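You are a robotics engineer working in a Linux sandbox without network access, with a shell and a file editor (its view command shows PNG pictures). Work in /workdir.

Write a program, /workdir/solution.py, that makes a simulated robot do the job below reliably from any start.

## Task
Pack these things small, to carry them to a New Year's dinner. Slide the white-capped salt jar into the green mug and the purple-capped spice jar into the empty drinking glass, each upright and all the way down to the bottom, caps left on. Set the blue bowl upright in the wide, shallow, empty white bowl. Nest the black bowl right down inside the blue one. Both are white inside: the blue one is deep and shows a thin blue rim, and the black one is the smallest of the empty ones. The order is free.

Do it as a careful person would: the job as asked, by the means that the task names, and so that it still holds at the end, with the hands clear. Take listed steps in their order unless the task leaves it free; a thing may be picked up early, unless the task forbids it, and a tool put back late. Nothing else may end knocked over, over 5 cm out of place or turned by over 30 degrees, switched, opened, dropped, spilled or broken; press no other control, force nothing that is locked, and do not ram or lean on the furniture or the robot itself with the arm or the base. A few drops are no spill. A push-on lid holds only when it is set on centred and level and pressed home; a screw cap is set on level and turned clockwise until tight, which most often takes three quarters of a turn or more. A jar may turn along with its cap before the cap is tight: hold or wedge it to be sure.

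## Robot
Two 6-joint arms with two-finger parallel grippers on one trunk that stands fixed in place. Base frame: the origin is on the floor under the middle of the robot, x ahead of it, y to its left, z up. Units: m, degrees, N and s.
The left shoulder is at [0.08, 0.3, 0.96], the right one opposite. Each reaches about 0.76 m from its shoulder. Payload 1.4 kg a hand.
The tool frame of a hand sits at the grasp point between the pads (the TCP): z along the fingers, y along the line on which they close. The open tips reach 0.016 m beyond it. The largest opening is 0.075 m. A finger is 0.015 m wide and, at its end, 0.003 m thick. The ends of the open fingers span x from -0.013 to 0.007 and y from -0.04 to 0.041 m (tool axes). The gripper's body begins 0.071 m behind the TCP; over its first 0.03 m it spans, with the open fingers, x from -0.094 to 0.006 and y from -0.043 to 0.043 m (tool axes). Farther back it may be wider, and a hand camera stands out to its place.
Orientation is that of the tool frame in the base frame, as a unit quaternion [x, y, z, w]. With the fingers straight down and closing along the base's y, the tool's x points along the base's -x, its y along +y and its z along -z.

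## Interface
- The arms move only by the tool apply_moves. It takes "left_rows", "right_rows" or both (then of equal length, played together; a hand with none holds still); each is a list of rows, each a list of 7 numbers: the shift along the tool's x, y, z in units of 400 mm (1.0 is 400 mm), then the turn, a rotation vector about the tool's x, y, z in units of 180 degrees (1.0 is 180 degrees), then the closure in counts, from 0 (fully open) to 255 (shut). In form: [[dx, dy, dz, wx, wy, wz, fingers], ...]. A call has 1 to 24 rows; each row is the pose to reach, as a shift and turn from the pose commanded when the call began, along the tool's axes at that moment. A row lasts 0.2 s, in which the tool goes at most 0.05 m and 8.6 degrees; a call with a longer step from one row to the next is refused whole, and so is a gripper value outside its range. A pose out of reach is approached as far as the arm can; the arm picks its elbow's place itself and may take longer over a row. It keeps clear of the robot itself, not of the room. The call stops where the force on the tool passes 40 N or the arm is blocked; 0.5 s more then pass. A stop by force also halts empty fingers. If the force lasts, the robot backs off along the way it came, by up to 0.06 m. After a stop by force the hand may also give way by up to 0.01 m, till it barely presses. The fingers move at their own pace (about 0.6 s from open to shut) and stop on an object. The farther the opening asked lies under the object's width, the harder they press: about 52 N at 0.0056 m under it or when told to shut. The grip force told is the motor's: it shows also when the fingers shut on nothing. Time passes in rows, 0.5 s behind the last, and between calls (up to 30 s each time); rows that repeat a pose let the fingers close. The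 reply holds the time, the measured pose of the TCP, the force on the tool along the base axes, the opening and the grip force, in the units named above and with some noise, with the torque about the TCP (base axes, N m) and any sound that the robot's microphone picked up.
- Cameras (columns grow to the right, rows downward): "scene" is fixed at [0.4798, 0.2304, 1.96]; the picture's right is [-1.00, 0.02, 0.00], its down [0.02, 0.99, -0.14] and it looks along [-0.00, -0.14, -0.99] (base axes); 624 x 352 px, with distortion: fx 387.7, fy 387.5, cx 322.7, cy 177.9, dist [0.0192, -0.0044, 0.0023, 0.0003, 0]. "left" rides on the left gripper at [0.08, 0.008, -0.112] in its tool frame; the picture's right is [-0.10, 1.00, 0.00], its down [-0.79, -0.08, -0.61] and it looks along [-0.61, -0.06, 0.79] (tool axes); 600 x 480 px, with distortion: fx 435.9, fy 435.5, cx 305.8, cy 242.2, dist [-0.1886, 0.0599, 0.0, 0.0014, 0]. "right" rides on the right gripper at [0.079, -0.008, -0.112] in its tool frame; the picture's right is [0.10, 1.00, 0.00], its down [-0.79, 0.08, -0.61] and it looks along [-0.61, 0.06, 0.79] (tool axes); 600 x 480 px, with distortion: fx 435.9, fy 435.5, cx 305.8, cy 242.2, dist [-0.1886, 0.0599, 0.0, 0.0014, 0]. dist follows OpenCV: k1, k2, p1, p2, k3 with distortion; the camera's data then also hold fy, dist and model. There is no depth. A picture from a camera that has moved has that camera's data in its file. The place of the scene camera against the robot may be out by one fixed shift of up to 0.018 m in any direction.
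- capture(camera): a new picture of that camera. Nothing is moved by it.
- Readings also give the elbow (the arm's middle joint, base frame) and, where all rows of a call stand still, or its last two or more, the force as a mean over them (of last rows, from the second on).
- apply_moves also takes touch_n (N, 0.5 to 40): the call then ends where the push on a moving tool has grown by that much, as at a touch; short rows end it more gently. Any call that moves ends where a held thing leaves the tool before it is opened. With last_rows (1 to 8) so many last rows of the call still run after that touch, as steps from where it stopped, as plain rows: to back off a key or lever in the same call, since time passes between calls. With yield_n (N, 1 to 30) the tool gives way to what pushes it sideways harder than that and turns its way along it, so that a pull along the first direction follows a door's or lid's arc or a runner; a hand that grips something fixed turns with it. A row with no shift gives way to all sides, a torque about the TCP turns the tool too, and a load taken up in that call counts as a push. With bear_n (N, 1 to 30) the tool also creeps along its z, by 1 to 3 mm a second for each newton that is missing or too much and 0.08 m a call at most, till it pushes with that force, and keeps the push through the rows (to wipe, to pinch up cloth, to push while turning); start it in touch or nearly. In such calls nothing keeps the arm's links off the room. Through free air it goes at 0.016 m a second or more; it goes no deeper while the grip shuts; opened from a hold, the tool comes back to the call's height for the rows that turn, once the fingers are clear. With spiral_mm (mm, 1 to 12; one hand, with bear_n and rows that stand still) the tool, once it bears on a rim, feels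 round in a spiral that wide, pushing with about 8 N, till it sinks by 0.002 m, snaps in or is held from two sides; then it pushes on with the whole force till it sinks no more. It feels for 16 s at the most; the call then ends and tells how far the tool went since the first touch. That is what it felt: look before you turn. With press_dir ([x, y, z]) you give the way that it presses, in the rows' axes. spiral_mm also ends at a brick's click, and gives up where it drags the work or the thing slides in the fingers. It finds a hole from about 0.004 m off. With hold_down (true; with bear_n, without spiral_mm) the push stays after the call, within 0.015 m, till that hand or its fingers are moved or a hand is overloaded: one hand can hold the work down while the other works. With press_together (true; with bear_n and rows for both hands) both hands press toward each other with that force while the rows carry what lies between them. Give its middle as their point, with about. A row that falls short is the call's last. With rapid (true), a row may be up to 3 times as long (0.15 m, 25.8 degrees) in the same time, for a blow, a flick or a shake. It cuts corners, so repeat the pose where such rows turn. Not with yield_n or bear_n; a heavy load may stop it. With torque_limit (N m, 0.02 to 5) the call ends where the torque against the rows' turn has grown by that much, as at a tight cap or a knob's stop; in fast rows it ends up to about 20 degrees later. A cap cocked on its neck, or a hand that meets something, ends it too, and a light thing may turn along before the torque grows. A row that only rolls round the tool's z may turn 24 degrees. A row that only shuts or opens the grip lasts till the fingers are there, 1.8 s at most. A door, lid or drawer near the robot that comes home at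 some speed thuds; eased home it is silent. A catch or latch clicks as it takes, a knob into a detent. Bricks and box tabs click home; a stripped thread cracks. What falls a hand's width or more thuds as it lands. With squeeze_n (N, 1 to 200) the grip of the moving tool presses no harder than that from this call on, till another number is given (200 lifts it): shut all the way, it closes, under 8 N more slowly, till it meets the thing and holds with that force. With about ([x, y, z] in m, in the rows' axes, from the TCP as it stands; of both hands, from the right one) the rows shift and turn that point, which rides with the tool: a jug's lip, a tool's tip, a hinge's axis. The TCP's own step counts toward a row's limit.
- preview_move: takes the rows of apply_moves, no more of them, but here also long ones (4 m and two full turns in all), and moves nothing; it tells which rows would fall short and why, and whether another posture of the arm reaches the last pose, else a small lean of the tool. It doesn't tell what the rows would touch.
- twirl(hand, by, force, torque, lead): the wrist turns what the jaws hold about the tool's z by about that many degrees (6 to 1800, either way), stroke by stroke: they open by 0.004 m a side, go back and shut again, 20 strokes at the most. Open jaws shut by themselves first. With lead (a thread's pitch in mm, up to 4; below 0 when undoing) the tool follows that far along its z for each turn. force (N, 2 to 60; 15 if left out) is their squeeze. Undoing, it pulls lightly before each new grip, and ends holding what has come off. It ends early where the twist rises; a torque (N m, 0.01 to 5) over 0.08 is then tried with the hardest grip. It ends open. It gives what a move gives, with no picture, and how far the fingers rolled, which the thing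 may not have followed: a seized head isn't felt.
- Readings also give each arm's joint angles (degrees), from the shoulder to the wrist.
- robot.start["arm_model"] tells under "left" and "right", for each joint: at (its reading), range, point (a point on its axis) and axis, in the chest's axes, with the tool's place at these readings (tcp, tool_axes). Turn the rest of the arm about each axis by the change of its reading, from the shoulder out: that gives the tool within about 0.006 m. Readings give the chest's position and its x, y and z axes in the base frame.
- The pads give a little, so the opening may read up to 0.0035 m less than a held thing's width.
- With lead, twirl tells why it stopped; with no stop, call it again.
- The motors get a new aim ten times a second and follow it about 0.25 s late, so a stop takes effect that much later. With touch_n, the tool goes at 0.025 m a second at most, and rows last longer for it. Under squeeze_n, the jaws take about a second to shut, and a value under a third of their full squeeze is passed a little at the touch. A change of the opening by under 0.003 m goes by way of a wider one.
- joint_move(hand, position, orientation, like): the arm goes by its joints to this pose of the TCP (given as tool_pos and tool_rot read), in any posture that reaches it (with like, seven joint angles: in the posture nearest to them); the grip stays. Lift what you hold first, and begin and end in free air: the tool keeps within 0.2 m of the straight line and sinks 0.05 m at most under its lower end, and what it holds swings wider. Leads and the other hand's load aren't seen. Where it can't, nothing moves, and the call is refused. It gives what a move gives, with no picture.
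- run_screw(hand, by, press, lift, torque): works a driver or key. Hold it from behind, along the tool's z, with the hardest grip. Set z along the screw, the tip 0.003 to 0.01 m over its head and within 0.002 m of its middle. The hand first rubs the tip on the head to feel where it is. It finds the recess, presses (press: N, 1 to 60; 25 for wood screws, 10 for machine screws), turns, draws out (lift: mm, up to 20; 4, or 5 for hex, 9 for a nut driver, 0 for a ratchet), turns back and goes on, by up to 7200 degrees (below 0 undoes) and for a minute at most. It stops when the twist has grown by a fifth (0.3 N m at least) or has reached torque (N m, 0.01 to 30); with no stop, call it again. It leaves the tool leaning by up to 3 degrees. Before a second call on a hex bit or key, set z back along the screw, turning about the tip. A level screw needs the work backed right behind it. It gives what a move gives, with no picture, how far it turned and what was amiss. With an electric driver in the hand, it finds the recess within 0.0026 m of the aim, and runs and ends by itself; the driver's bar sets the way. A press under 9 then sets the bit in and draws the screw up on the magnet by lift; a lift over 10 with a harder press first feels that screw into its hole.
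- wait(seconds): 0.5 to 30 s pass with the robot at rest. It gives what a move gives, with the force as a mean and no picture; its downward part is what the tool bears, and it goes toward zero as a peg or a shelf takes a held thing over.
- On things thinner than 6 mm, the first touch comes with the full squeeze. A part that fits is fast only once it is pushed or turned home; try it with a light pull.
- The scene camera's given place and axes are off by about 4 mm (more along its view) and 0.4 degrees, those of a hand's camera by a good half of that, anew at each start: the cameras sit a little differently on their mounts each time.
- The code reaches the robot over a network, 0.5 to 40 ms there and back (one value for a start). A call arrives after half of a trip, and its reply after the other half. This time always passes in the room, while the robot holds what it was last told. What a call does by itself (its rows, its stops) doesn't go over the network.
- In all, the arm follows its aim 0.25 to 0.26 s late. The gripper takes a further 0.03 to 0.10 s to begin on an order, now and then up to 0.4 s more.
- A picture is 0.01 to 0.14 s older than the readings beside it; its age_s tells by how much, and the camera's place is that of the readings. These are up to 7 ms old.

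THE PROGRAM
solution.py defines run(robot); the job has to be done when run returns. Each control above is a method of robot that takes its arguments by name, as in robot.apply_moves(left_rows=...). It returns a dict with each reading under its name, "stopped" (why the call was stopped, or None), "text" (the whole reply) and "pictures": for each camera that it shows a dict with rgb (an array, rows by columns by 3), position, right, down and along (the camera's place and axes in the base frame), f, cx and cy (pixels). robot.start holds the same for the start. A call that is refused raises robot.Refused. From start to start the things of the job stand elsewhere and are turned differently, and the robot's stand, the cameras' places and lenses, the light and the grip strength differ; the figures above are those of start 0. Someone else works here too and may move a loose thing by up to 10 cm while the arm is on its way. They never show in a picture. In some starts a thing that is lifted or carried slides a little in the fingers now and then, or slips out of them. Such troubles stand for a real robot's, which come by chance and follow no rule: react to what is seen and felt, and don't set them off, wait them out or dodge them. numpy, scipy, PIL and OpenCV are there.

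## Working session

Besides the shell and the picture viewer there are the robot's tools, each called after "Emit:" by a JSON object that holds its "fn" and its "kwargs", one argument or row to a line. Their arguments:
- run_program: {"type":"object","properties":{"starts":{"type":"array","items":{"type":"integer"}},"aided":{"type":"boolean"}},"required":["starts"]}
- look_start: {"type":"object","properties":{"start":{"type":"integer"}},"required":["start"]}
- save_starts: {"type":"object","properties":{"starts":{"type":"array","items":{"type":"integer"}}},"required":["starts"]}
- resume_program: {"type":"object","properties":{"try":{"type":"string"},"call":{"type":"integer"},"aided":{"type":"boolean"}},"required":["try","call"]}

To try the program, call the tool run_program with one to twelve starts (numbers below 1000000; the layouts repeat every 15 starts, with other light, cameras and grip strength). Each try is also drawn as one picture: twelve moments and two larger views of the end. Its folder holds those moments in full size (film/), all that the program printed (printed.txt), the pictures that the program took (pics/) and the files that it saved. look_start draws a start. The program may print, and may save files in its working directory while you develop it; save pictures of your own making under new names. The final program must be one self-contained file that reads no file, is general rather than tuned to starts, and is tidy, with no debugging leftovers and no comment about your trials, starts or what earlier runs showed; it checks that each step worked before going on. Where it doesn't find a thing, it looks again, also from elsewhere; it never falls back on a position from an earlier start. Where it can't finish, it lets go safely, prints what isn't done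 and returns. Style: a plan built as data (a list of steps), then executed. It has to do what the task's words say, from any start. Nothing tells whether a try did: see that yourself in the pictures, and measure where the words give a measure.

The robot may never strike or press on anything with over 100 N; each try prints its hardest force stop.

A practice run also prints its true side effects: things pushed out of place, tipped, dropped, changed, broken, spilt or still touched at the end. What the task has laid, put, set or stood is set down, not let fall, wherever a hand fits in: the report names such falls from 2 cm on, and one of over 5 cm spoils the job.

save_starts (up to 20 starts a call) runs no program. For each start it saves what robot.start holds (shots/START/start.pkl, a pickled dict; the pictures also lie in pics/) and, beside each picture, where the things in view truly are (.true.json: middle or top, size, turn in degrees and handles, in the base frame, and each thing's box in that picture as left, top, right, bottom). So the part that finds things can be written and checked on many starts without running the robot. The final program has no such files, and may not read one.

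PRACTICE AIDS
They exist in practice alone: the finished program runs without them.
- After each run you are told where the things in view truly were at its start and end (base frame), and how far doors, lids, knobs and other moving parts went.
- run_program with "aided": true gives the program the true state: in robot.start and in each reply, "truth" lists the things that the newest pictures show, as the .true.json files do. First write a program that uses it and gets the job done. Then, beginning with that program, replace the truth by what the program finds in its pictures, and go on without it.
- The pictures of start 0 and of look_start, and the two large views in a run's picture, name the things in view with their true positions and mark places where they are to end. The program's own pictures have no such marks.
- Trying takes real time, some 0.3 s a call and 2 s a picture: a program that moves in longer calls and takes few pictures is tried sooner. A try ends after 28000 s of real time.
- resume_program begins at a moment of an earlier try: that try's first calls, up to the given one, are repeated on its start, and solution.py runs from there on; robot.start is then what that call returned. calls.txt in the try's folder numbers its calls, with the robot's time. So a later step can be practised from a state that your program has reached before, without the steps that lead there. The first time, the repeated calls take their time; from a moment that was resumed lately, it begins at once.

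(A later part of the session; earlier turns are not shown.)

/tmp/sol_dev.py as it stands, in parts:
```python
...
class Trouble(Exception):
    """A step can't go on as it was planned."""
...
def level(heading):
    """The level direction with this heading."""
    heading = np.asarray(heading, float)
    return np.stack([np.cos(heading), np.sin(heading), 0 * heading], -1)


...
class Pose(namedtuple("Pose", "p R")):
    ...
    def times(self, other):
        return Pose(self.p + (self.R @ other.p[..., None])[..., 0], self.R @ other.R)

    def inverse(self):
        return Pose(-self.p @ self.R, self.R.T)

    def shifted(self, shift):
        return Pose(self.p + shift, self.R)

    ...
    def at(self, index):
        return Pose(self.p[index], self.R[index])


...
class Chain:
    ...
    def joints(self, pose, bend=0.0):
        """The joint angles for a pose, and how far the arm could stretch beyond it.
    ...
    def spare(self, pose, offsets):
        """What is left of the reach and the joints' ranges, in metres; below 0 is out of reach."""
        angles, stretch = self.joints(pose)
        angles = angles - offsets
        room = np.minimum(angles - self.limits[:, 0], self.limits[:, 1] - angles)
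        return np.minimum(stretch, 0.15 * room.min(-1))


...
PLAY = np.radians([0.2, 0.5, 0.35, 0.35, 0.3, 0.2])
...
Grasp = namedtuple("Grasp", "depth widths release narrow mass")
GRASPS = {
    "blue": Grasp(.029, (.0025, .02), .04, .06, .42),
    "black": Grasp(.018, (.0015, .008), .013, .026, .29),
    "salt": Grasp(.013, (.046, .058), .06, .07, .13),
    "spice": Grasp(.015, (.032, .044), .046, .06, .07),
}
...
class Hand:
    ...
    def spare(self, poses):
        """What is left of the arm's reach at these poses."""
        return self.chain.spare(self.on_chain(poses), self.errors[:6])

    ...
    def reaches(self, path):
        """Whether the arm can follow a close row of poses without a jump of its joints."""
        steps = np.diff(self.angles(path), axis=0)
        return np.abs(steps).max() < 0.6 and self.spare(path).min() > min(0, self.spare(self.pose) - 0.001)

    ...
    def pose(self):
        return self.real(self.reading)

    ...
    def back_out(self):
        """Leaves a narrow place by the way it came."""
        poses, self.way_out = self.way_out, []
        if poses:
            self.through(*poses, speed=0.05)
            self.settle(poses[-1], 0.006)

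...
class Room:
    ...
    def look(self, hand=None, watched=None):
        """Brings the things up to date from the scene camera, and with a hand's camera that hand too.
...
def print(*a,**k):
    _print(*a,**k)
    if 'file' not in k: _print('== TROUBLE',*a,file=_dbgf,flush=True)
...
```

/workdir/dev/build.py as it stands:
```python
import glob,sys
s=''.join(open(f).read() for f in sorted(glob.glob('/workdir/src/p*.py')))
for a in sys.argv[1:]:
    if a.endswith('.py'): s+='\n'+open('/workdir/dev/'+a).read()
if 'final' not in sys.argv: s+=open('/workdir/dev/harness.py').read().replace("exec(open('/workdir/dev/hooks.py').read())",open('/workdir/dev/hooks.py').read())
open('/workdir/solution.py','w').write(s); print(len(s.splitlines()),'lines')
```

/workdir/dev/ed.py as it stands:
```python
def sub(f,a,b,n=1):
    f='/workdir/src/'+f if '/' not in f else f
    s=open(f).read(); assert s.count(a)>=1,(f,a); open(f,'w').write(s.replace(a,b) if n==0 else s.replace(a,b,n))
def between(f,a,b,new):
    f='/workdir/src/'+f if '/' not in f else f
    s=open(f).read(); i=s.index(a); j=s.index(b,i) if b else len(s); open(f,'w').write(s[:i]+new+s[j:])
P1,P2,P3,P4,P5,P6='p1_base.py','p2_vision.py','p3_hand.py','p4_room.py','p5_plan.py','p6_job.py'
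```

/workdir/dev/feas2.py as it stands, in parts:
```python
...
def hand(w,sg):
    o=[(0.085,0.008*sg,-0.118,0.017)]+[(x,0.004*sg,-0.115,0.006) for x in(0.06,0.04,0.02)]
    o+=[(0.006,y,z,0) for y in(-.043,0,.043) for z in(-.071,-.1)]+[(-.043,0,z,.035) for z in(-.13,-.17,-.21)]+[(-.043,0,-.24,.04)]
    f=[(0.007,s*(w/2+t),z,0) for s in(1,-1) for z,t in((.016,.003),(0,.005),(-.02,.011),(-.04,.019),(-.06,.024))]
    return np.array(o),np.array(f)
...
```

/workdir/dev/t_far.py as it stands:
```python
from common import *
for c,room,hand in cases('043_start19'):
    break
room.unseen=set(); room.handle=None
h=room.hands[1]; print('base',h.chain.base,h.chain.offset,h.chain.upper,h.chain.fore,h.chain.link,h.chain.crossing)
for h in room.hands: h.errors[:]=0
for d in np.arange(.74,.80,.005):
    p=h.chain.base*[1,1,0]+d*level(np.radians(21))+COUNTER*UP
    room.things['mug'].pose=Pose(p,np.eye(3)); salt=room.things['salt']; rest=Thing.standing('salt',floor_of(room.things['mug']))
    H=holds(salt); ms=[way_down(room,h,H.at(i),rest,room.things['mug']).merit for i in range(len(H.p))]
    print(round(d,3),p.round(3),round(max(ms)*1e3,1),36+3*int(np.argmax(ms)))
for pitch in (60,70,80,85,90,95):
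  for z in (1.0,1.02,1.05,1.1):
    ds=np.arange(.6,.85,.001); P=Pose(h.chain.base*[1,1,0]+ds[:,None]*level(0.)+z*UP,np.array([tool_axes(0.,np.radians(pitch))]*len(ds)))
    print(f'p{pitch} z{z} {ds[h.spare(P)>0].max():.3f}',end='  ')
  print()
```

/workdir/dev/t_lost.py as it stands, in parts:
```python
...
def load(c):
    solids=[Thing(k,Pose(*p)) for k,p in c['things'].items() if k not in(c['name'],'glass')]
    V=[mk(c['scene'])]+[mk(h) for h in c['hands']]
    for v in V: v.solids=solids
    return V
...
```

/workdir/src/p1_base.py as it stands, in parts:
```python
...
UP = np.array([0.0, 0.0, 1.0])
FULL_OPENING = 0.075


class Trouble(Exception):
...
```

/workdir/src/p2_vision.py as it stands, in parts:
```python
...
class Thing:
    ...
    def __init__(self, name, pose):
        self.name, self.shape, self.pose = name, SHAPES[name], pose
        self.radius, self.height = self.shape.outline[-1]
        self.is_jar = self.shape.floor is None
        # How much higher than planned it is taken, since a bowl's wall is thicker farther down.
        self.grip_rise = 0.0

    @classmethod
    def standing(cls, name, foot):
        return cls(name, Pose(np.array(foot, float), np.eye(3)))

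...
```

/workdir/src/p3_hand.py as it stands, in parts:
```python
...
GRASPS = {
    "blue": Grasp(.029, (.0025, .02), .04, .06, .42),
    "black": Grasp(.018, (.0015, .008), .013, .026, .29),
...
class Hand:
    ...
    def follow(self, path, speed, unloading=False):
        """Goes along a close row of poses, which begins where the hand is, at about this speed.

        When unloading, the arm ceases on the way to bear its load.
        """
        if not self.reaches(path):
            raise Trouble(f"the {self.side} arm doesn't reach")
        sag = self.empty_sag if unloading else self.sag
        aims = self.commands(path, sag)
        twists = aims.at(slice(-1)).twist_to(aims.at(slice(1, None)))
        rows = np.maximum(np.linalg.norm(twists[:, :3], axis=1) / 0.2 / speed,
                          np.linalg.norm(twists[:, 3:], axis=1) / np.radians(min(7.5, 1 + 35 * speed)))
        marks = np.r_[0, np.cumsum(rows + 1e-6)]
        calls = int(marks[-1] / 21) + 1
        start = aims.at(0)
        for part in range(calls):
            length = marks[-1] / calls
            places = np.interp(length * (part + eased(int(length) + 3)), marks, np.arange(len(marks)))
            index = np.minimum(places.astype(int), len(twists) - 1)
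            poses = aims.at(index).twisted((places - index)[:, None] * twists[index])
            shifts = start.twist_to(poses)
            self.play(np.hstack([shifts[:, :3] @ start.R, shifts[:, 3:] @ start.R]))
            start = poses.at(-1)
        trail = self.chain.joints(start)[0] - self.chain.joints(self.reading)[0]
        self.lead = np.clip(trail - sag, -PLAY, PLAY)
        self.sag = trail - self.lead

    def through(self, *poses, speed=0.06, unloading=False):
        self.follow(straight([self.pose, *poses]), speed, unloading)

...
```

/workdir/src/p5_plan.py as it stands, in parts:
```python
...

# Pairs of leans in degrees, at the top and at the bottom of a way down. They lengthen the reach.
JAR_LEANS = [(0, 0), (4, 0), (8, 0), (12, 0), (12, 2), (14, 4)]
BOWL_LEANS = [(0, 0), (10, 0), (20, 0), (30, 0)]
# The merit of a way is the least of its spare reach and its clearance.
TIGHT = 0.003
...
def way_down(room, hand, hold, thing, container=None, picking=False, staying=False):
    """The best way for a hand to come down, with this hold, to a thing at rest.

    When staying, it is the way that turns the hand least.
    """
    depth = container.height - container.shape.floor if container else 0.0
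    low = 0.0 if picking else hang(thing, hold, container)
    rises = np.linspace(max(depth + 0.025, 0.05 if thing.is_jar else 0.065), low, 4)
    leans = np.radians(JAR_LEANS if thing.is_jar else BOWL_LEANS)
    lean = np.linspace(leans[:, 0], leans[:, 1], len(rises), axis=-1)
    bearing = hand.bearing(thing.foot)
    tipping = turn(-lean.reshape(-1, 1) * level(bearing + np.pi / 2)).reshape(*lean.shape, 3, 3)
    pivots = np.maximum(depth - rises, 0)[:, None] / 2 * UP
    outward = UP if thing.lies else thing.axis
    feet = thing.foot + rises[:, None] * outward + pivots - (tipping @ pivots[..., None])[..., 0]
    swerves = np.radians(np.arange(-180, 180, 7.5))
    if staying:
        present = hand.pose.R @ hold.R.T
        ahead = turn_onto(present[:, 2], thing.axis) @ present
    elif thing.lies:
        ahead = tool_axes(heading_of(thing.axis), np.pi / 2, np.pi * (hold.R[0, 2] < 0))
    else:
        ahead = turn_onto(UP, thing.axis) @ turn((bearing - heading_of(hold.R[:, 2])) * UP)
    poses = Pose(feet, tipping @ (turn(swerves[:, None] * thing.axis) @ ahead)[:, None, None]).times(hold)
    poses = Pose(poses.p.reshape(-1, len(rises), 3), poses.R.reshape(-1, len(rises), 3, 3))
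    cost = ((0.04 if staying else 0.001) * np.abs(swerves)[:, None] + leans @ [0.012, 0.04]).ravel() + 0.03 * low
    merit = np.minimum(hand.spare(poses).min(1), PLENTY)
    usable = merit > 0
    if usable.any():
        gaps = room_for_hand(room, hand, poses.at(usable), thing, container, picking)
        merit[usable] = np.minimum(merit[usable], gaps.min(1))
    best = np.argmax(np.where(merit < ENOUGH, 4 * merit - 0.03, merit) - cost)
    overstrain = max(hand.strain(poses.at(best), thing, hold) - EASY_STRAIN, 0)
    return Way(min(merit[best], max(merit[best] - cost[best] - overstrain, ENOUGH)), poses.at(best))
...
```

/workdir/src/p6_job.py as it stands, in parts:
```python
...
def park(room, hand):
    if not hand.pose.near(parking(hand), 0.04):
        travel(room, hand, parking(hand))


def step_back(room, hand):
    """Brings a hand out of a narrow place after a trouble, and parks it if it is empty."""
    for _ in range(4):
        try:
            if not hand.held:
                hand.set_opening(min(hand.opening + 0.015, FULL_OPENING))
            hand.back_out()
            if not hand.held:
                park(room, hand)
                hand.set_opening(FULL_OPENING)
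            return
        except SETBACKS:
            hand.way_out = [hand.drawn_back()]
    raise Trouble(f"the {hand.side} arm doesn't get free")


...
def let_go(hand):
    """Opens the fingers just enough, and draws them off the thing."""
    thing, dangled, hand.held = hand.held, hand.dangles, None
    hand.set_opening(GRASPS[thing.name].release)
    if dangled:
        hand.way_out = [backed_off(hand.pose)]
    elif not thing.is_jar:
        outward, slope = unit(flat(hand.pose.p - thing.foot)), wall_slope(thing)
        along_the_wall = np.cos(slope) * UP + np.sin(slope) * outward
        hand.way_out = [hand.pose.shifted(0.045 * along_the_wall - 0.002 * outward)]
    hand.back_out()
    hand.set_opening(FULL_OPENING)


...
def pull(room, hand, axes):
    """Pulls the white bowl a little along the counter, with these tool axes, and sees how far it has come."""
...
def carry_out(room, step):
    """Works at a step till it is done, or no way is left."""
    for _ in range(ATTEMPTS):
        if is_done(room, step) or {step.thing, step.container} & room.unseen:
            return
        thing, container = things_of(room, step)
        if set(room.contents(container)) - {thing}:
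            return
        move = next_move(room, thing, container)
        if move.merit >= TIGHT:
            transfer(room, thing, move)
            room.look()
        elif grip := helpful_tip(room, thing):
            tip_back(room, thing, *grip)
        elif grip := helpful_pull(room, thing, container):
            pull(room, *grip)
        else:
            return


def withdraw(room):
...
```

```bash
cd /workdir; python3 - <<'E'
exec(open('dev/ed.py').read())
# A: deeper grip
sub(P3,'"blue": Grasp(.029, (.0025, .02), .04, .06, .42),','"blue": Grasp(.037, (.0025, .02), .04, .05, .42),')
sub(P6,'''        hand.way_out = [hand.pose.shifted(0.045 * along_the_wall - 0.002 * outward)]''','''        hand.way_out = [hand.pose.shifted((GRASPS[thing.name].depth + 0.025) * along_the_wall - 0.002 * outward)]''')
# B: felt check
sub(P3,'''        When unloading, the arm ceases on the way to bear its load.
        """
        if not self.reaches(path):''','''        When unloading, the arm ceases on the way to bear its load. A bowl is carried in short legs,
        to feel soon when it pries the fingers apart.
        """
        if not self.reaches(path):''')
sub(P3,'''        calls = int(marks[-1] / 21) + 1
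        start = aims.at(0)
''','''        feeling = self.held and not self.held.is_jar and not unloading
        calls = int(marks[-1] / (0.05 / 0.2 / speed if feeling else 21)) + 1
        start, widest = aims.at(0), self.opening + 0.002 if feeling else np.inf
''')
sub(P3,'''            start = poses.at(-1)
        trail = self.chain.joints(start)[0] - self.chain.joints(self.reading)[0]
        self.lead = np.clip(trail - sag, -PLAY, PLAY)
        self.sag = trail - self.lead
''','''            start = poses.at(-1)
            trail = self.chain.joints(start)[0] - self.chain.joints(self.reading)[0]
            self.lead = np.clip(trail - sag, -PLAY, PLAY)
            self.sag = trail - self.lead
            if self.opening > widest:
                raise Trouble(f"the {self.held.shape.label} has pried the fingers apart")
''')
sub(P6,'''    """Brings a hand out of a narrow place after a trouble, and parks it if it is empty."""''','''    """Brings a hand out of a narrow place after a trouble; parks it if it is empty, or else looks at its load."""''')
sub(P6,'''            hand.back_out()
            if not hand.held:
                park(room, hand)
''','''            hand.back_out()
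            if hand.held:
                room.look(hand)
            else:
                park(room, hand)
''')
# C: drawing
sub(P5,'''# Pairs of leans in degrees, at the top and at the bottom of a way down. They lengthen the reach.
JAR_LEANS = [(0, 0), (4, 0), (8, 0), (12, 0), (12, 2), (14, 4)]
BOWL_LEANS = [(0, 0), (10, 0), (20, 0), (30, 0)]
''','''# Leans lengthen the reach. They are given in degrees at the top and at the bottom of a way down,
# and with the distance by which the container is drawn along.
JAR_LEANS = [(0, 0, 0), (4, 0, 0), (8, 0, 0), (12, 0, 0), (12, 2, 0), (14, 4, 0)]
DRAWING_LEANS = [(20, 4, .012), (26, 4, .024), (32, 4, .036)]
BOWL_LEANS = [(0, 0, 0), (10, 0, 0), (20, 0, 0), (30, 0, 0)]
''')
sub(P5,'''    leans = np.radians(JAR_LEANS if thing.is_jar else BOWL_LEANS)
    lean = np.linspace(leans[:, 0], leans[:, 1], len(rises), axis=-1)
''','''    drawing = bool(container and container.is_too_far and not picking)
    leans = np.array(JAR_LEANS + DRAWING_LEANS * drawing if thing.is_jar else BOWL_LEANS) * [DEGREE, DEGREE, 1]
    lean = np.linspace(leans[:, 0], leans[:, 1], len(rises), axis=-1)
''')
sub(P5,'''    swerves = np.radians(np.arange(-180, 180, 7.5))
''','''    feet -= np.outer(leans[:, 2], [0, 0, 0.5, 1])[..., None] * level(bearing)
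    swerves = np.radians(np.arange(-180, 180, 7.5))
''')
sub(P5,'leans @ [0.012, 0.04]).ravel()','leans @ [0.012, 0.04, 0.5]).ravel()')
sub(P1,'FULL_OPENING = 0.075\n','FULL_OPENING = 0.075\nDEGREE = np.pi / 180\n')
sub(P2,'''        self.grip_rise = 0.0

''','''        self.grip_rise = 0.0
        # Whether a jar has to draw this container nearer on its way in.
        self.is_too_far = False

''')
sub(P6,'''            pull(room, *grip)
        else:
''','''            pull(room, *grip)
        elif thing.is_jar and not container.is_too_far:
            container.is_too_far = True
        else:
''')
E
sed -i 's/^room.unseen=set(); room.handle=None/room.unseen=set(); room.handle=None; room.things["mug"].is_too_far=True/; s/np.arange(.74,.80,.005)/np.arange(.76,.815,.005)/; /^for pitch in/,$d' dev/t_far.py; cat >> dev/t_far.py <<'E'
    w=way_down(room,h,H.at(int(np.argmax(ms))),rest,room.things['mug']).poses; T=w.times(H.at(int(np.argmax(ms))).inverse())
    print('     lean',np.degrees(np.arccos(T.R[:,2,2])).round(),'off',((T.p-p)@level(np.radians(21))*1e3).round(),'spare',(h.spare(w)*1e3).round(),'z',(T.p[:,2]-.921).round(3)*1e3)
E
cd dev; python3 t_far.py
```

```text
base [ 0.06 -0.3   0.96] 0.020000249998437525 0.2640213059584396 0.25225092665835736 0.0739873170369315 [-0.04 -0.   -0.17]
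0.76 [ 0.77 -0.03  0.91] 8.0 69
     lean [32. 23. 13.  4.] off [  0.   1. -13. -33.] spare [47. 28. 18.  9.] z [113.  81.  48.  15.]
0.765 [ 0.77 -0.03  0.91] 8.0 72
     lean [32. 23. 13.  4.] off [  0.   1. -13. -33.] spare [45. 29. 21. 14.] z [113.  81.  48.  15.]
0.77 [ 0.78 -0.02  0.91] 8.0 72
     lean [32. 23. 13.  4.] off [  0.   1. -13. -33.] spare [41. 24. 17.  9.] z [113.  81.  48.  15.]
0.775 [ 0.78 -0.02  0.91] 8.0 75
     lean [32. 23. 13.  4.] off [  0.   1. -13. -33.] spare [38. 24. 19. 13.] z [113.  81.  49.  16.]
0.78 [ 0.79 -0.02  0.91] 8.0 78
     lean [32. 23. 13.  4.] off [  0.   1. -13. -33.] spare [34. 23. 20. 16.] z [113.  81.  49.  16.]
0.785 [ 0.79 -0.02  0.91] 8.0 78
     lean [32. 23. 13.  4.] off [  0.   1. -13. -33.] spare [30. 18. 15. 11.] z [113.  81.  49.  16.]
0.79 [ 0.8  -0.02  0.91] 6.1 78
     lean [32. 23. 13.  4.] off [  0.   1. -13. -33.] spare [25. 13. 10.  6.] z [113.  81.  49.  16.]
0.795 [ 0.8  -0.01  0.91] 6.4 81
     lean [32. 23. 13.  4.] off [  0.   1. -13. -34.] spare [18.  9.  8.  6.] z [113.  81.  49.  17.]
0.8 [ 0.81 -0.01  0.91] 2.4 81
     lean [32. 23. 13.  4.] off [  0.   1. -13. -34.] spare [15.  6.  5.  3.] z [113.  81.  49.  17.]
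0.805 [ 0.81 -0.01  0.91] -1.5 81
     lean [32. 23. 13.  4.] off [  0.   1. -13. -34.] spare [10.  1.  0. -1.] z [113.  81.  49.  17.]
0.81 [ 0.82 -0.01  0.91] -2.0 87
     lean [32. 23. 13.  4.] off [  0.   1. -14. -34.] spare [ 2. -2.  2.  5.] z [113.  81.  50.  18.]
```

```bash
cd /workdir; python3 - <<'E'
exec(open('dev/ed.py').read())
sub(P5,'DRAWING_LEANS = [(20, 4, .012), (26, 4, .024), (32, 4, .036)]','DRAWING_LEAN = (32, 4, .036)')
sub(P5,'JAR_LEANS + DRAWING_LEANS * drawing','JAR_LEANS + [DRAWING_LEAN] * drawing')
sub(P5,'leans @ [0.012, 0.04, 0.5]).ravel()','leans @ [0.012, 0.04, 0]).ravel()')
E
python3 dev/build.py
```

```text
2268 lines
```

Emit:
{"fn": "run_program", "kwargs": {
  "starts": [206,208,210],
  "aided": true
}}

```text
start 206: the program ran to its end; ended at 548 s after 391 calls; force stops 0; side effects: none; picture: runs/045_start206/film.png
truly, at the start (base frame, m): coarse salt jar middle [0.665, -0.09, 0.954], turned -90.0 degrees; mug middle [0.749, 0.073, 0.961], turned -11.0 degrees; garlic powder jar middle [0.708, 0.196, 0.957], turned 11.0 degrees; tumbler middle [0.642, 0.41, 0.96], turned -70.0 degrees; noodle bowl middle [0.523, -0.084, 0.956], turned -95.0 degrees; pasta bowl middle [0.488, 0.196, 0.936], turned 87.0 degrees; cereal bowl middle [0.479, 0.479, 0.948], turned -67.0 degrees; teaspoon middle [0.545, -0.541, 0.921], turned -90.0 degrees; top drawer middle [0.628, -0.149, 0.784], slid to 0.0 (shut 0.0, open 0.475); pan cupboard door middle [0.429, 0.341, 0.513], turned to 0.0 degrees (shut 0.0, open 108.0); rear left burner knob middle [0.719, -0.393, 0.925], turned to 0.0 degrees (shut 0.0, open 150.0); coarse salt cap middle [0.665, -0.09, 0.989], turned -90.0 degrees; second drawer middle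 [0.628, -0.149, 0.639], slid to 0.0 (shut 0.0, open 0.475); black pepper jar middle [0.725, -0.165, 0.957], turned -70.0 degrees
truly, at the end (base frame, m): coarse salt jar middle [0.67, 0.064, 0.961], turned -40.0 degrees; mug middle [0.69, 0.064, 0.961], turned -10.0 degrees; garlic powder jar middle [0.642, 0.408, 0.969], turned 77.0 degrees; tumbler middle [0.642, 0.41, 0.96], turned -70.0 degrees; noodle bowl middle [0.494, 0.193, 0.963], turned -56.0 degrees; pasta bowl middle [0.488, 0.196, 0.936], turned 87.0 degrees; cereal bowl middle [0.494, 0.192, 0.973], turned -107.0 degrees; teaspoon middle [0.545, -0.541, 0.921], turned -90.0 degrees; garlic powder cap middle [0.642, 0.408, 1.007], turned 77.0 degrees; rice glass middle [0.54, -0.65, 0.96], turned -90.0 degrees
truly, parts that move: top drawer slides from 0 (shut) to 475 (open) mm: 0 at the start, 0 to 0 on the way, 0 at the end; pan cupboard door turns from 0 (shut) to 108 (open) degrees: 0 at the start, 0 to 0 on the way, 0 at the end; rear left burner knob turns from 0 (shut) to 150 (open) degrees: 0 at the start, 0 to 0 on the way, 0 at the end; second drawer slides from 0 (shut) to 475 (open) mm: 0 at the start, 0 to 0 on the way, 0 at the end; oven mode dial turns from 0 (shut) to 270 (open) degrees: 0 at the start, 0 to 0 on the way, 0 at the end; pepper mill crank turns from 0 (shut) to 360 (open) degrees: 0 at the start, 0 to 0 on the way, 0 at the end; kitchen scale tare button slides from 0 (shut) to 2 (open) mm: -0 at the start, -0 to -0 on the way, -0 at the end; front left burner knob turns from 0 (shut) to 150 (open) degrees: 0 at the start, 0 to 0 on the way, 0 at the end
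the green mug has moved
the drinking glass isn't at its place
the drinking glass isn't at its place
the drinking glass isn't at its place

start 208: the program ran to its end; ended at 384 s after 269 calls; force stops 0; side effects: none; picture: runs/045_start208/film.png
truly, at the start (base frame, m): coarse salt jar middle [0.665, -0.19, 0.954], turned -90.0 degrees; mug middle [0.746, -0.08, 0.961], turned 79.0 degrees; garlic powder jar middle [0.704, 0.123, 0.957], turned 81.0 degrees; tumbler middle [0.647, 0.286, 0.96], turned 163.0 degrees; noodle bowl middle [0.487, -0.228, 0.956], turned 82.0 degrees; pasta bowl middle [0.53, 0.06, 0.936], turned -90.0 degrees; cereal bowl middle [0.491, 0.342, 0.948], turned 105.0 degrees; oven mode dial middle [0.367, -0.63, 0.812], turned to 0.0 degrees (shut 0.0, open 270.0); top drawer middle [0.628, -0.249, 0.784], slid to 0.0 (shut 0.0, open 0.475); coarse salt cap middle [0.665, -0.19, 0.989], turned -90.0 degrees; pan cupboard door middle [0.429, 0.241, 0.513], turned to 0.0 degrees (shut 0.0, open 108.0); second drawer middle [0.628, -0.249, 0.639], slid to 0.0 (shut 0.0, open 0.475); black pepper jar middle [0.725, -0.265, 0.957], turned -70.0 degrees; black pepper cap middle [0.725, -0.265, 0.995], turned -70.0 degrees
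truly, at the end (base frame, m): coarse salt jar middle [0.755, -0.092, 0.961], turned -90.0 degrees; mug middle [0.755, -0.078, 0.961], turned 70.0 degrees; garlic powder jar middle [0.644, 0.285, 0.969], turned 150.0 degrees; tumbler middle [0.647, 0.286, 0.96], turned 163.0 degrees; noodle bowl middle [0.53, 0.062, 0.963], turned 113.0 degrees; pasta bowl middle [0.53, 0.06, 0.936], turned -90.0 degrees; cereal bowl middle [0.53, 0.061, 0.972], turned 73.0 degrees; oven mode dial middle [0.367, -0.63, 0.812], turned to 0.0 degrees (shut 0.0, open 270.0)
truly, parts that move: oven mode dial turns from 0 (shut) to 270 (open) degrees: 0 at the start, 0 to 0 on the way, 0 at the end; top drawer slides from 0 (shut) to 475 (open) mm: 0 at the start, 0 to 0 on the way, 0 at the end; pan cupboard door turns from 0 (shut) to 108 (open) degrees: 0 at the start, 0 to 0 on the way, 0 at the end; second drawer slides from 0 (shut) to 475 (open) mm: 0 at the start, 0 to 0 on the way, 0 at the end; rear left burner knob turns from 0 (shut) to 150 (open) degrees: 0 at the start, 0 to 0 on the way, 0 at the end; pepper mill crank turns from 0 (shut) to 360 (open) degrees: 0 at the start, 0 to 0 on the way, 0 at the end; kitchen scale tare button slides from 0 (shut) to 2 (open) mm: -0 at the start, -0 to -0 on the way, -0 at the end; front left burner knob turns from 0 (shut) to 150 (open) degrees: 0 at the start, 0 to 0 on the way, 0 at the end

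start 210: the program ran to its end; ended at 570 s after 391 calls; force stops 0; side effects: none; picture: runs/045_start210/film.png
truly, at the start (base frame, m): coarse salt jar middle [0.665, -0.14, 0.954], turned -90.0 degrees; mug middle [0.7, 0.095, 0.961], turned -161.0 degrees; garlic powder jar middle [0.665, 0.231, 0.957], turned -162.0 degrees; tumbler middle [0.645, 0.337, 0.96], turned -78.0 degrees; noodle bowl middle [0.505, -0.168, 0.956], turned -72.0 degrees; pasta bowl middle [0.489, 0.086, 0.936], turned -180.0 degrees; cereal bowl middle [0.487, 0.357, 0.948], turned -95.0 degrees; oven mode dial middle [0.367, -0.58, 0.812], turned to 0.0 degrees (shut 0.0, open 270.0); top drawer middle [0.628, -0.199, 0.784], slid to 0.0 (shut 0.0, open 0.475); garlic powder cap middle [0.665, 0.231, 0.995], turned -162.0 degrees; pan cupboard door middle [0.429, 0.291, 0.513], turned to 0.0 degrees (shut 0.0, open 108.0); teaspoon middle [0.545, -0.591, 0.921], turned -90.0 degrees; coarse salt cap middle [0.665, -0.14, 0.989], turned -90.0 degrees; second drawer middle [0.628, -0.199, 0.639], slid to 0.0 (shut 0.0, open 0.475); black pepper jar middle [0.725, -0.215, 0.957], turned -70.0 degrees; rear left burner knob middle [0.719, -0.443, 0.925], turned to 0.0 degrees (shut 0.0, open 150.0)
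truly, at the end (base frame, m): coarse salt jar middle [0.723, 0.104, 0.961], turned -123.0 degrees; mug middle [0.703, 0.096, 0.961], turned -163.0 degrees; garlic powder jar middle [0.647, 0.334, 0.969], turned -136.0 degrees; tumbler middle [0.646, 0.336, 0.96], turned -77.0 degrees; noodle bowl middle [0.489, 0.085, 0.963], turned -45.0 degrees; pasta bowl middle [0.489, 0.086, 0.936], turned -180.0 degrees; cereal bowl middle [0.49, 0.085, 0.971], turned -144.0 degrees; oven mode dial middle [0.367, -0.58, 0.812], turned to 0.0 degrees (shut 0.0, open 270.0); teaspoon middle [0.545, -0.591, 0.921], turned -90.0 degrees
truly, parts that move: oven mode dial turns from 0 (shut) to 270 (open) degrees: 0 at the start, 0 to 0 on the way, 0 at the end; top drawer slides from 0 (shut) to 475 (open) mm: 0 at the start, 0 to 0 on the way, 0 at the end; pan cupboard door turns from 0 (shut) to 108 (open) degrees: 0 at the start, 0 to 0 on the way, 0 at the end; second drawer slides from 0 (shut) to 475 (open) mm: 0 at the start, 0 to 0 on the way, 0 at the end; rear left burner knob turns from 0 (shut) to 150 (open) degrees: 0 at the start, 0 to 0 on the way, 0 at the end; pepper mill crank turns from 0 (shut) to 360 (open) degrees: 0 at the start, 0 to 0 on the way, 0 at the end; kitchen scale tare button slides from 0 (shut) to 2 (open) mm: -0 at the start, -0 to -0 on the way, -0 at the end; front left burner knob turns from 0 (shut) to 150 (open) degrees: 0 at the start, 0 to 0 on the way, 0 at the end
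the black bowl has moved
left arm: the salt jar has slipped out
the salt jar isn't at its place
```

```bash
cd /workdir; for s in 206 208 210; do awk '/^MOVE/{b=($2=="blue")} b&&/squeeze_n/{n=1} b&&n' runs/045_start$s/debug.txt | grep -E "squeeze|LOOK.*grip|SET DOWN" | cut -c1-175; done; echo; awk '/^MOVE blue/{b=1} b&&/== place/{n=1} n' runs/045_start210/debug.txt | cut -c1-150 | head -12; echo; grep -B7 -A1 "glass isn't" runs/045_start206/debug.txt | grep -v "^  #" | cut -c1-200 | head -30;  grep -B8 -A1 "salt jar isn't" runs/045_start210/debug.txt | cut -c1-200
```

```text
  #223 r n2 t333 d[0. 0. 0.] p[469.3 -47.3 967.6] F[-1.2, -0.9, 0.6] w12.3 g49.8 {'squeeze_n': 50}  
LOOK   hand [ 0.2 -0.3 -1. ] grip [2.8 7.7 1.2] [-3.2 -1.8  4.7] score 0.68 white[0.7 0.7 1.4] blue[ 5.9 -0.6  1.1]tilt6.2/6
LOOK   hand [-0.3  0.8 -2.3] grip [-0. -0. -0.] [-0.  0.  0.] score 0.64 white[0.7 0.1 1.3] blue[4.  1.1 1.1]tilt0.7/1
LOOK   hand [-1.2  0.2 -2.6] grip [-4.5  4.7  0.4] [-0.5 -0.2  0.6] score 0.62 white[-0.1  0.5  1.4] blue[-2.7  3.6  1.3]tilt1.6/2
LOOK   hand [-3.1  2.1 -0.6] grip [-4.2  2.7 -0.9] [ 0.5 -0.4 -0. ] score 0.62 white[-1.   0.4  1.4] blue[-8.3  5.7  1.2]tilt0.2/1
LOOK   hand [ 0.7 -0.2  1.2] grip [-2.3 -8.6 -0.9] [ 3.8 -1.9 -1.4] score 0.42 white[0.8 1.  1.6] blue[-4.9  6.   8.4]tilt4.7/1
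LOOK   hand [ 1.3 -1.9 -0.3] grip [10.3  6.3 -1.6] [-4.7  2.4  1.8] score 0.57 white[0.6 0.9 1.7] blue[-2.2 -1.1  0.5]tilt4.1/4
    SET DOWN [-1.5 -4.2 -2.7] [-1.5  1.1 -0.1] sag [0.6 0.1 0.3 0.2 0.  0. ] foot [490.8 194.  920.4] tilt 3.8 true (array([0.5 , 0.2 , 0.96]), 3)
  #120 r n2 t180 d[0. 0. 0.] p[ 411.1 -233.1  978.2] F[-1.1, 1.0, 1.2] w11.0 g51.7 {'squeeze_n': 50}  
LOOK   hand [-0.6  1.5 -1. ] grip [  1.2 -11.3   0.7] [6.  2.8 1.7] score 0.63 white[ 6.4 -6.   0.8] blue[ 2.7 -4.6  2.8]tilt7.0/7
LOOK   hand [-0.3 -1.4 -1.4] grip [-2.8 -6.4  0.6] [2.6 0.3 0. ] score 0.58 white[ 6.7 -6.3  0.9] blue[ 3.  -7.9  1.3]tilt3.6/4
LOOK   hand [-0.2 -0.6  0.5] grip [0. 0. 0.] [-0. -0.  0.] score 0.58 white[ 6.4 -6.5  0.8] blue[ 4.5 -8.3  3.4]tilt0.6/1
    SET DOWN [1.6 1.  3.4] [-0.4 -0.8  0.9] sag [ 0.2 -0.1 -0.1 -0.2  0.1 -0. ] foot [534.6  52.  919.2] tilt 0.9 true (array([0.53, 0.06, 0.96]), 0)
  #115 r n2 t170 d[0. 0. 0.] p[ 428.8 -182.   984.1] F[-1.5, -0.7, 0.1] w11.3 g52.2 {'squeeze_n': 50}  
LOOK   hand [-0.7  0.8 -1.4] grip [ 1.1 -6.5  0.7] [4.1 2.3 1.4] score 0.63 white[ 4.  -3.5  1.1] blue[ 4.5 -3.2  1.8]tilt6.1/6
LOOK   hand [-0.3 -1.1 -1.2] grip [0. 0. 0.] [-0. -0.  0.] score 0.60 white[ 4.1 -3.6  1.2] blue[ 3.4 -2.1  1.6]tilt0.4/1
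LOOK   hand [-0.4 -0.3 -0.3] grip [-0.  0.  0.] [ 0. -0. -0.] score 0.63 white[ 3.8 -3.8  1.2] blue[ 3.3 -2.2  3. ]tilt0.6/1
    SET DOWN [ 1.1 -0.   2.2] [-1.  -0.4  0.3] sag [ 0.3 -0.1  0.3 -0.3 -0.2 -0.1] foot [491.5  82.9 922. ] tilt 1.1 true (array([0.49, 0.09, 0.96]), 0)

== place 
    route foot z [34. 36. 39. 57. 73. 73. 73. 73.] tilt [6. 4. 2. 0. 0. 0. 0. 0.]
  #122 r n5 t178 d[39.74 17.32 17.68] p[ 435.6 -145.1 1021.7] F[-3.8, -1.5, -7.6] w11.0 g51.6   
  #123 r n5 t180 d[36.29 23.75 -2.89] p[ 440.4 -107.  1041.4] F[-3.3, -2.5, -8.5] w11.0 g52.4   
  #124 r n5 t182 d[37.56 22.76  2.89] p[ 441.5  -65.3 1054.6] F[-5.4, -2.9, -8.4] w11.0 g51.9   
LOOK   hand [-0.3 -1.1 -1.2] grip [0. 0. 0.] [-0. -0.  0.] score 0.60 white[ 4.1 -3.6  1.2] blue[ 3.4 -2.1  1.6]tilt0.4/1
       whi78/90 blu87/107 bla51/69 sal27/27 spi28/28 mug40/46 gla28/48 pep26/26 || whi10/16 blu25/70 mug0/57
    route foot z [71. 71. 71. 71. 71. 71. 71. 71. 71. 71. 75.] tilt [0. 0. 0. 0. 0. 0. 0. 0. 0. 0. 0.]
  #127 r n4 t184 d[31.75 12.47 11.63] p[ 438.8  -31.5 1054.3] F[1.3, 1.7, -2.6] w11.0 g52.6   
  #128 r n4 t185 d[32.57 11.78  9.97] p[ 433.7    2.4 1054.7] F[-4.1, -2.3, -6.8] w11.0 g52.4   
  #129 r n4 t186 d[31.31 13.44  7.96] p[ 425.9   36.8 1058.5] F[-6.0, -4.7, -8.9] w11.0 g52.6   
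    settled [-0.3 -1.2 -0.3] [-0.4 -0.4 -0.5] sag [ 0.5 -1.9 -2.  -6.3  0.9  0.2]

== place 
    route foot z [ 36.  36.  36.  36.  36.  69. 109. 116. 116.] tilt [0. 0. 0. 0. 0. 0. 0. 0. 0.]
LOOK  UNSEEN {'glass'} hand [-0.   0.1 -0.5] grip [ 0.  0. -0.] [-0. -0.  0.] score 0.97 spice[1.7 6.3 0.8]tilt1.1/2 glass[-2.5  2.8 -1.5]
       whi99/99 blu71/93 bla17/28 sal28/28 mug36/44 pep27/27 || spi35/140 gla2/16
EXAMINED glass[-2.5  2.8 -1.5]
   foot glass UNSEEN (array([639.5, 412.8, 912.5]), 'tilt', 0.1, 'in', None, ['0/0', '2/16'])
== TROUBLE the drinking glass isn't at its place
LOOK  UNSEEN {'glass'} hand [0. 0. 0.] grip [ 0.  0. -0.] [-0.  0. -0.] score 0.98 spice[ 1.7  6.3 -0.2]tilt1.1/1 glass[-2.5  2.8 -1.5]
--
       miss [ 0.8  0.9 -3.4] [ 0.1  0.5 -0.1] sag [ 0.  -1.1  0.1 -0.7  0.5 -0.2]
    settled [ 0.8  0.9 -3.4] [ 0.1  0.5 -0.1] sag [ 0.  -1.1  0.1 -0.7  0.5 -0.2]
LOOK  UNSEEN {'glass'} hand [0. 0. 0.] grip [ 0.  0. -0.] [ 0. -0.  0.] score 0.95 spice[1.  3.9 0.9] glass[-2.5  2.8 -1.5]
       whi99/99 blu70/93 bla10/18 sal28/28 spi0/10 mug36/44 gla3/14 pep27/27 || spi31/140
EXAMINED glass[-2.5  2.8 -1.5]
   foot glass UNSEEN (array([639.5, 412.8, 912.5]), 'tilt', 0.1, 'in', None, ['3/14', '0/0'])
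== TROUBLE the drinking glass isn't at its place
LOOK  UNSEEN {'glass'} hand [0. 0. 0.] grip [0. 0. 0.] [-0. -0. -0.] score 0.95 spice[1.  3.9 1.9] glass[-2.5  2.8 -1.5]
--
== place 
    route foot z [119. 119. 119. 118. 118. 118. 118. 118. 117. 117. 117. 115.] tilt [0. 0. 0. 0. 0. 0. 0. 0. 0. 0. 0. 0.]
    settled [ 0.8  0.9 -3.4] [ 0.1  0.5 -0.1] sag [ 0.  -1.1  0.1 -0.7  0.5 -0.2]
LOOK  UNSEEN {'glass'} hand [0. 0. 0.] grip [0. 0. 0.] [ 0. -0.  0.] score 0.95 spice[1.  3.9 1.9] glass[-2.5  2.8 -1.5]
       whi99/99 blu74/94 bla10/18 sal28/28 spi0/10 mug36/44 gla4/14 pep27/27 || spi27/140
EXAMINED glass[-2.5  2.8 -1.5]
   foot glass UNSEEN (array([639.5, 412.8, 912.5]), 'tilt', 0.1, 'in', None, ['4/14', '0/0'])
== TROUBLE the drinking glass isn't at its place
LOOK  UNSEEN {'glass'} hand [0. 0. 0.] grip [0. 0. 0.] [ 0. -0.  0.] score 0.94 spice[1.  3.9 1.9]tilt0.5/1 glass[-2.5  2.8 -1.5]
  #325 r n2 t462 d[0. 0. 0.] p[ 224.7 -455.6 1161. ] F[1.5, 1.0, -1.0] w75.0 g0.0   
MOVE salt ('left', 'merit', 21, 'pitch', 72, 'mug', array([0.72, 0.1 , 0.92]), array([0., 0., 1.]))
== pick 
  #326 l n23 t468 d[ 148.1  -642.88  -58.35] p[ 552.4  -89.4 1080.6] F[-8.0, 10.7, -4.7] w74.6 g0.0   
LOOK  UNSEEN {'salt'} hand [-0.5 -0.7 -1.4] salt[ 4.8 -3.6  1. ] mug[ 4.2 -3.4  0.1]tilt0.6/0
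       whi79/104 blu65/104 bla85/85 spi29/29 mug40/46 gla31/48 pep26/26 || sal2/21 mug32/40 pep13/34
EXAMINED salt[ 4.8 -3.6  1. ]
   foot salt UNSEEN (array([ 527.8, -177.6,  915. ]), 'tilt', 0.1, 'in', None, ['0/0', '2/21'])
== TROUBLE the salt jar isn't at its place
  #329 l n2 t476 d[0. 0. 0.] p[ 552.5  -89.7 1081. ] F[-3.6, 5.7, -1.5] w74.6 g0.0   
```

```bash
cd /workdir && cp dev/final_v4.py solution.py && md5sum solution.py && wc -l src/*.py
```

```text
759ea25a0ee5e112a00bb3dcb8fd4679  solution.py
   214 src/p1_base.py
   619 src/p2_vision.py
   274 src/p3_hand.py
   305 src/p4_room.py
   332 src/p5_plan.py
   402 src/p6_job.py
  2146 total
```

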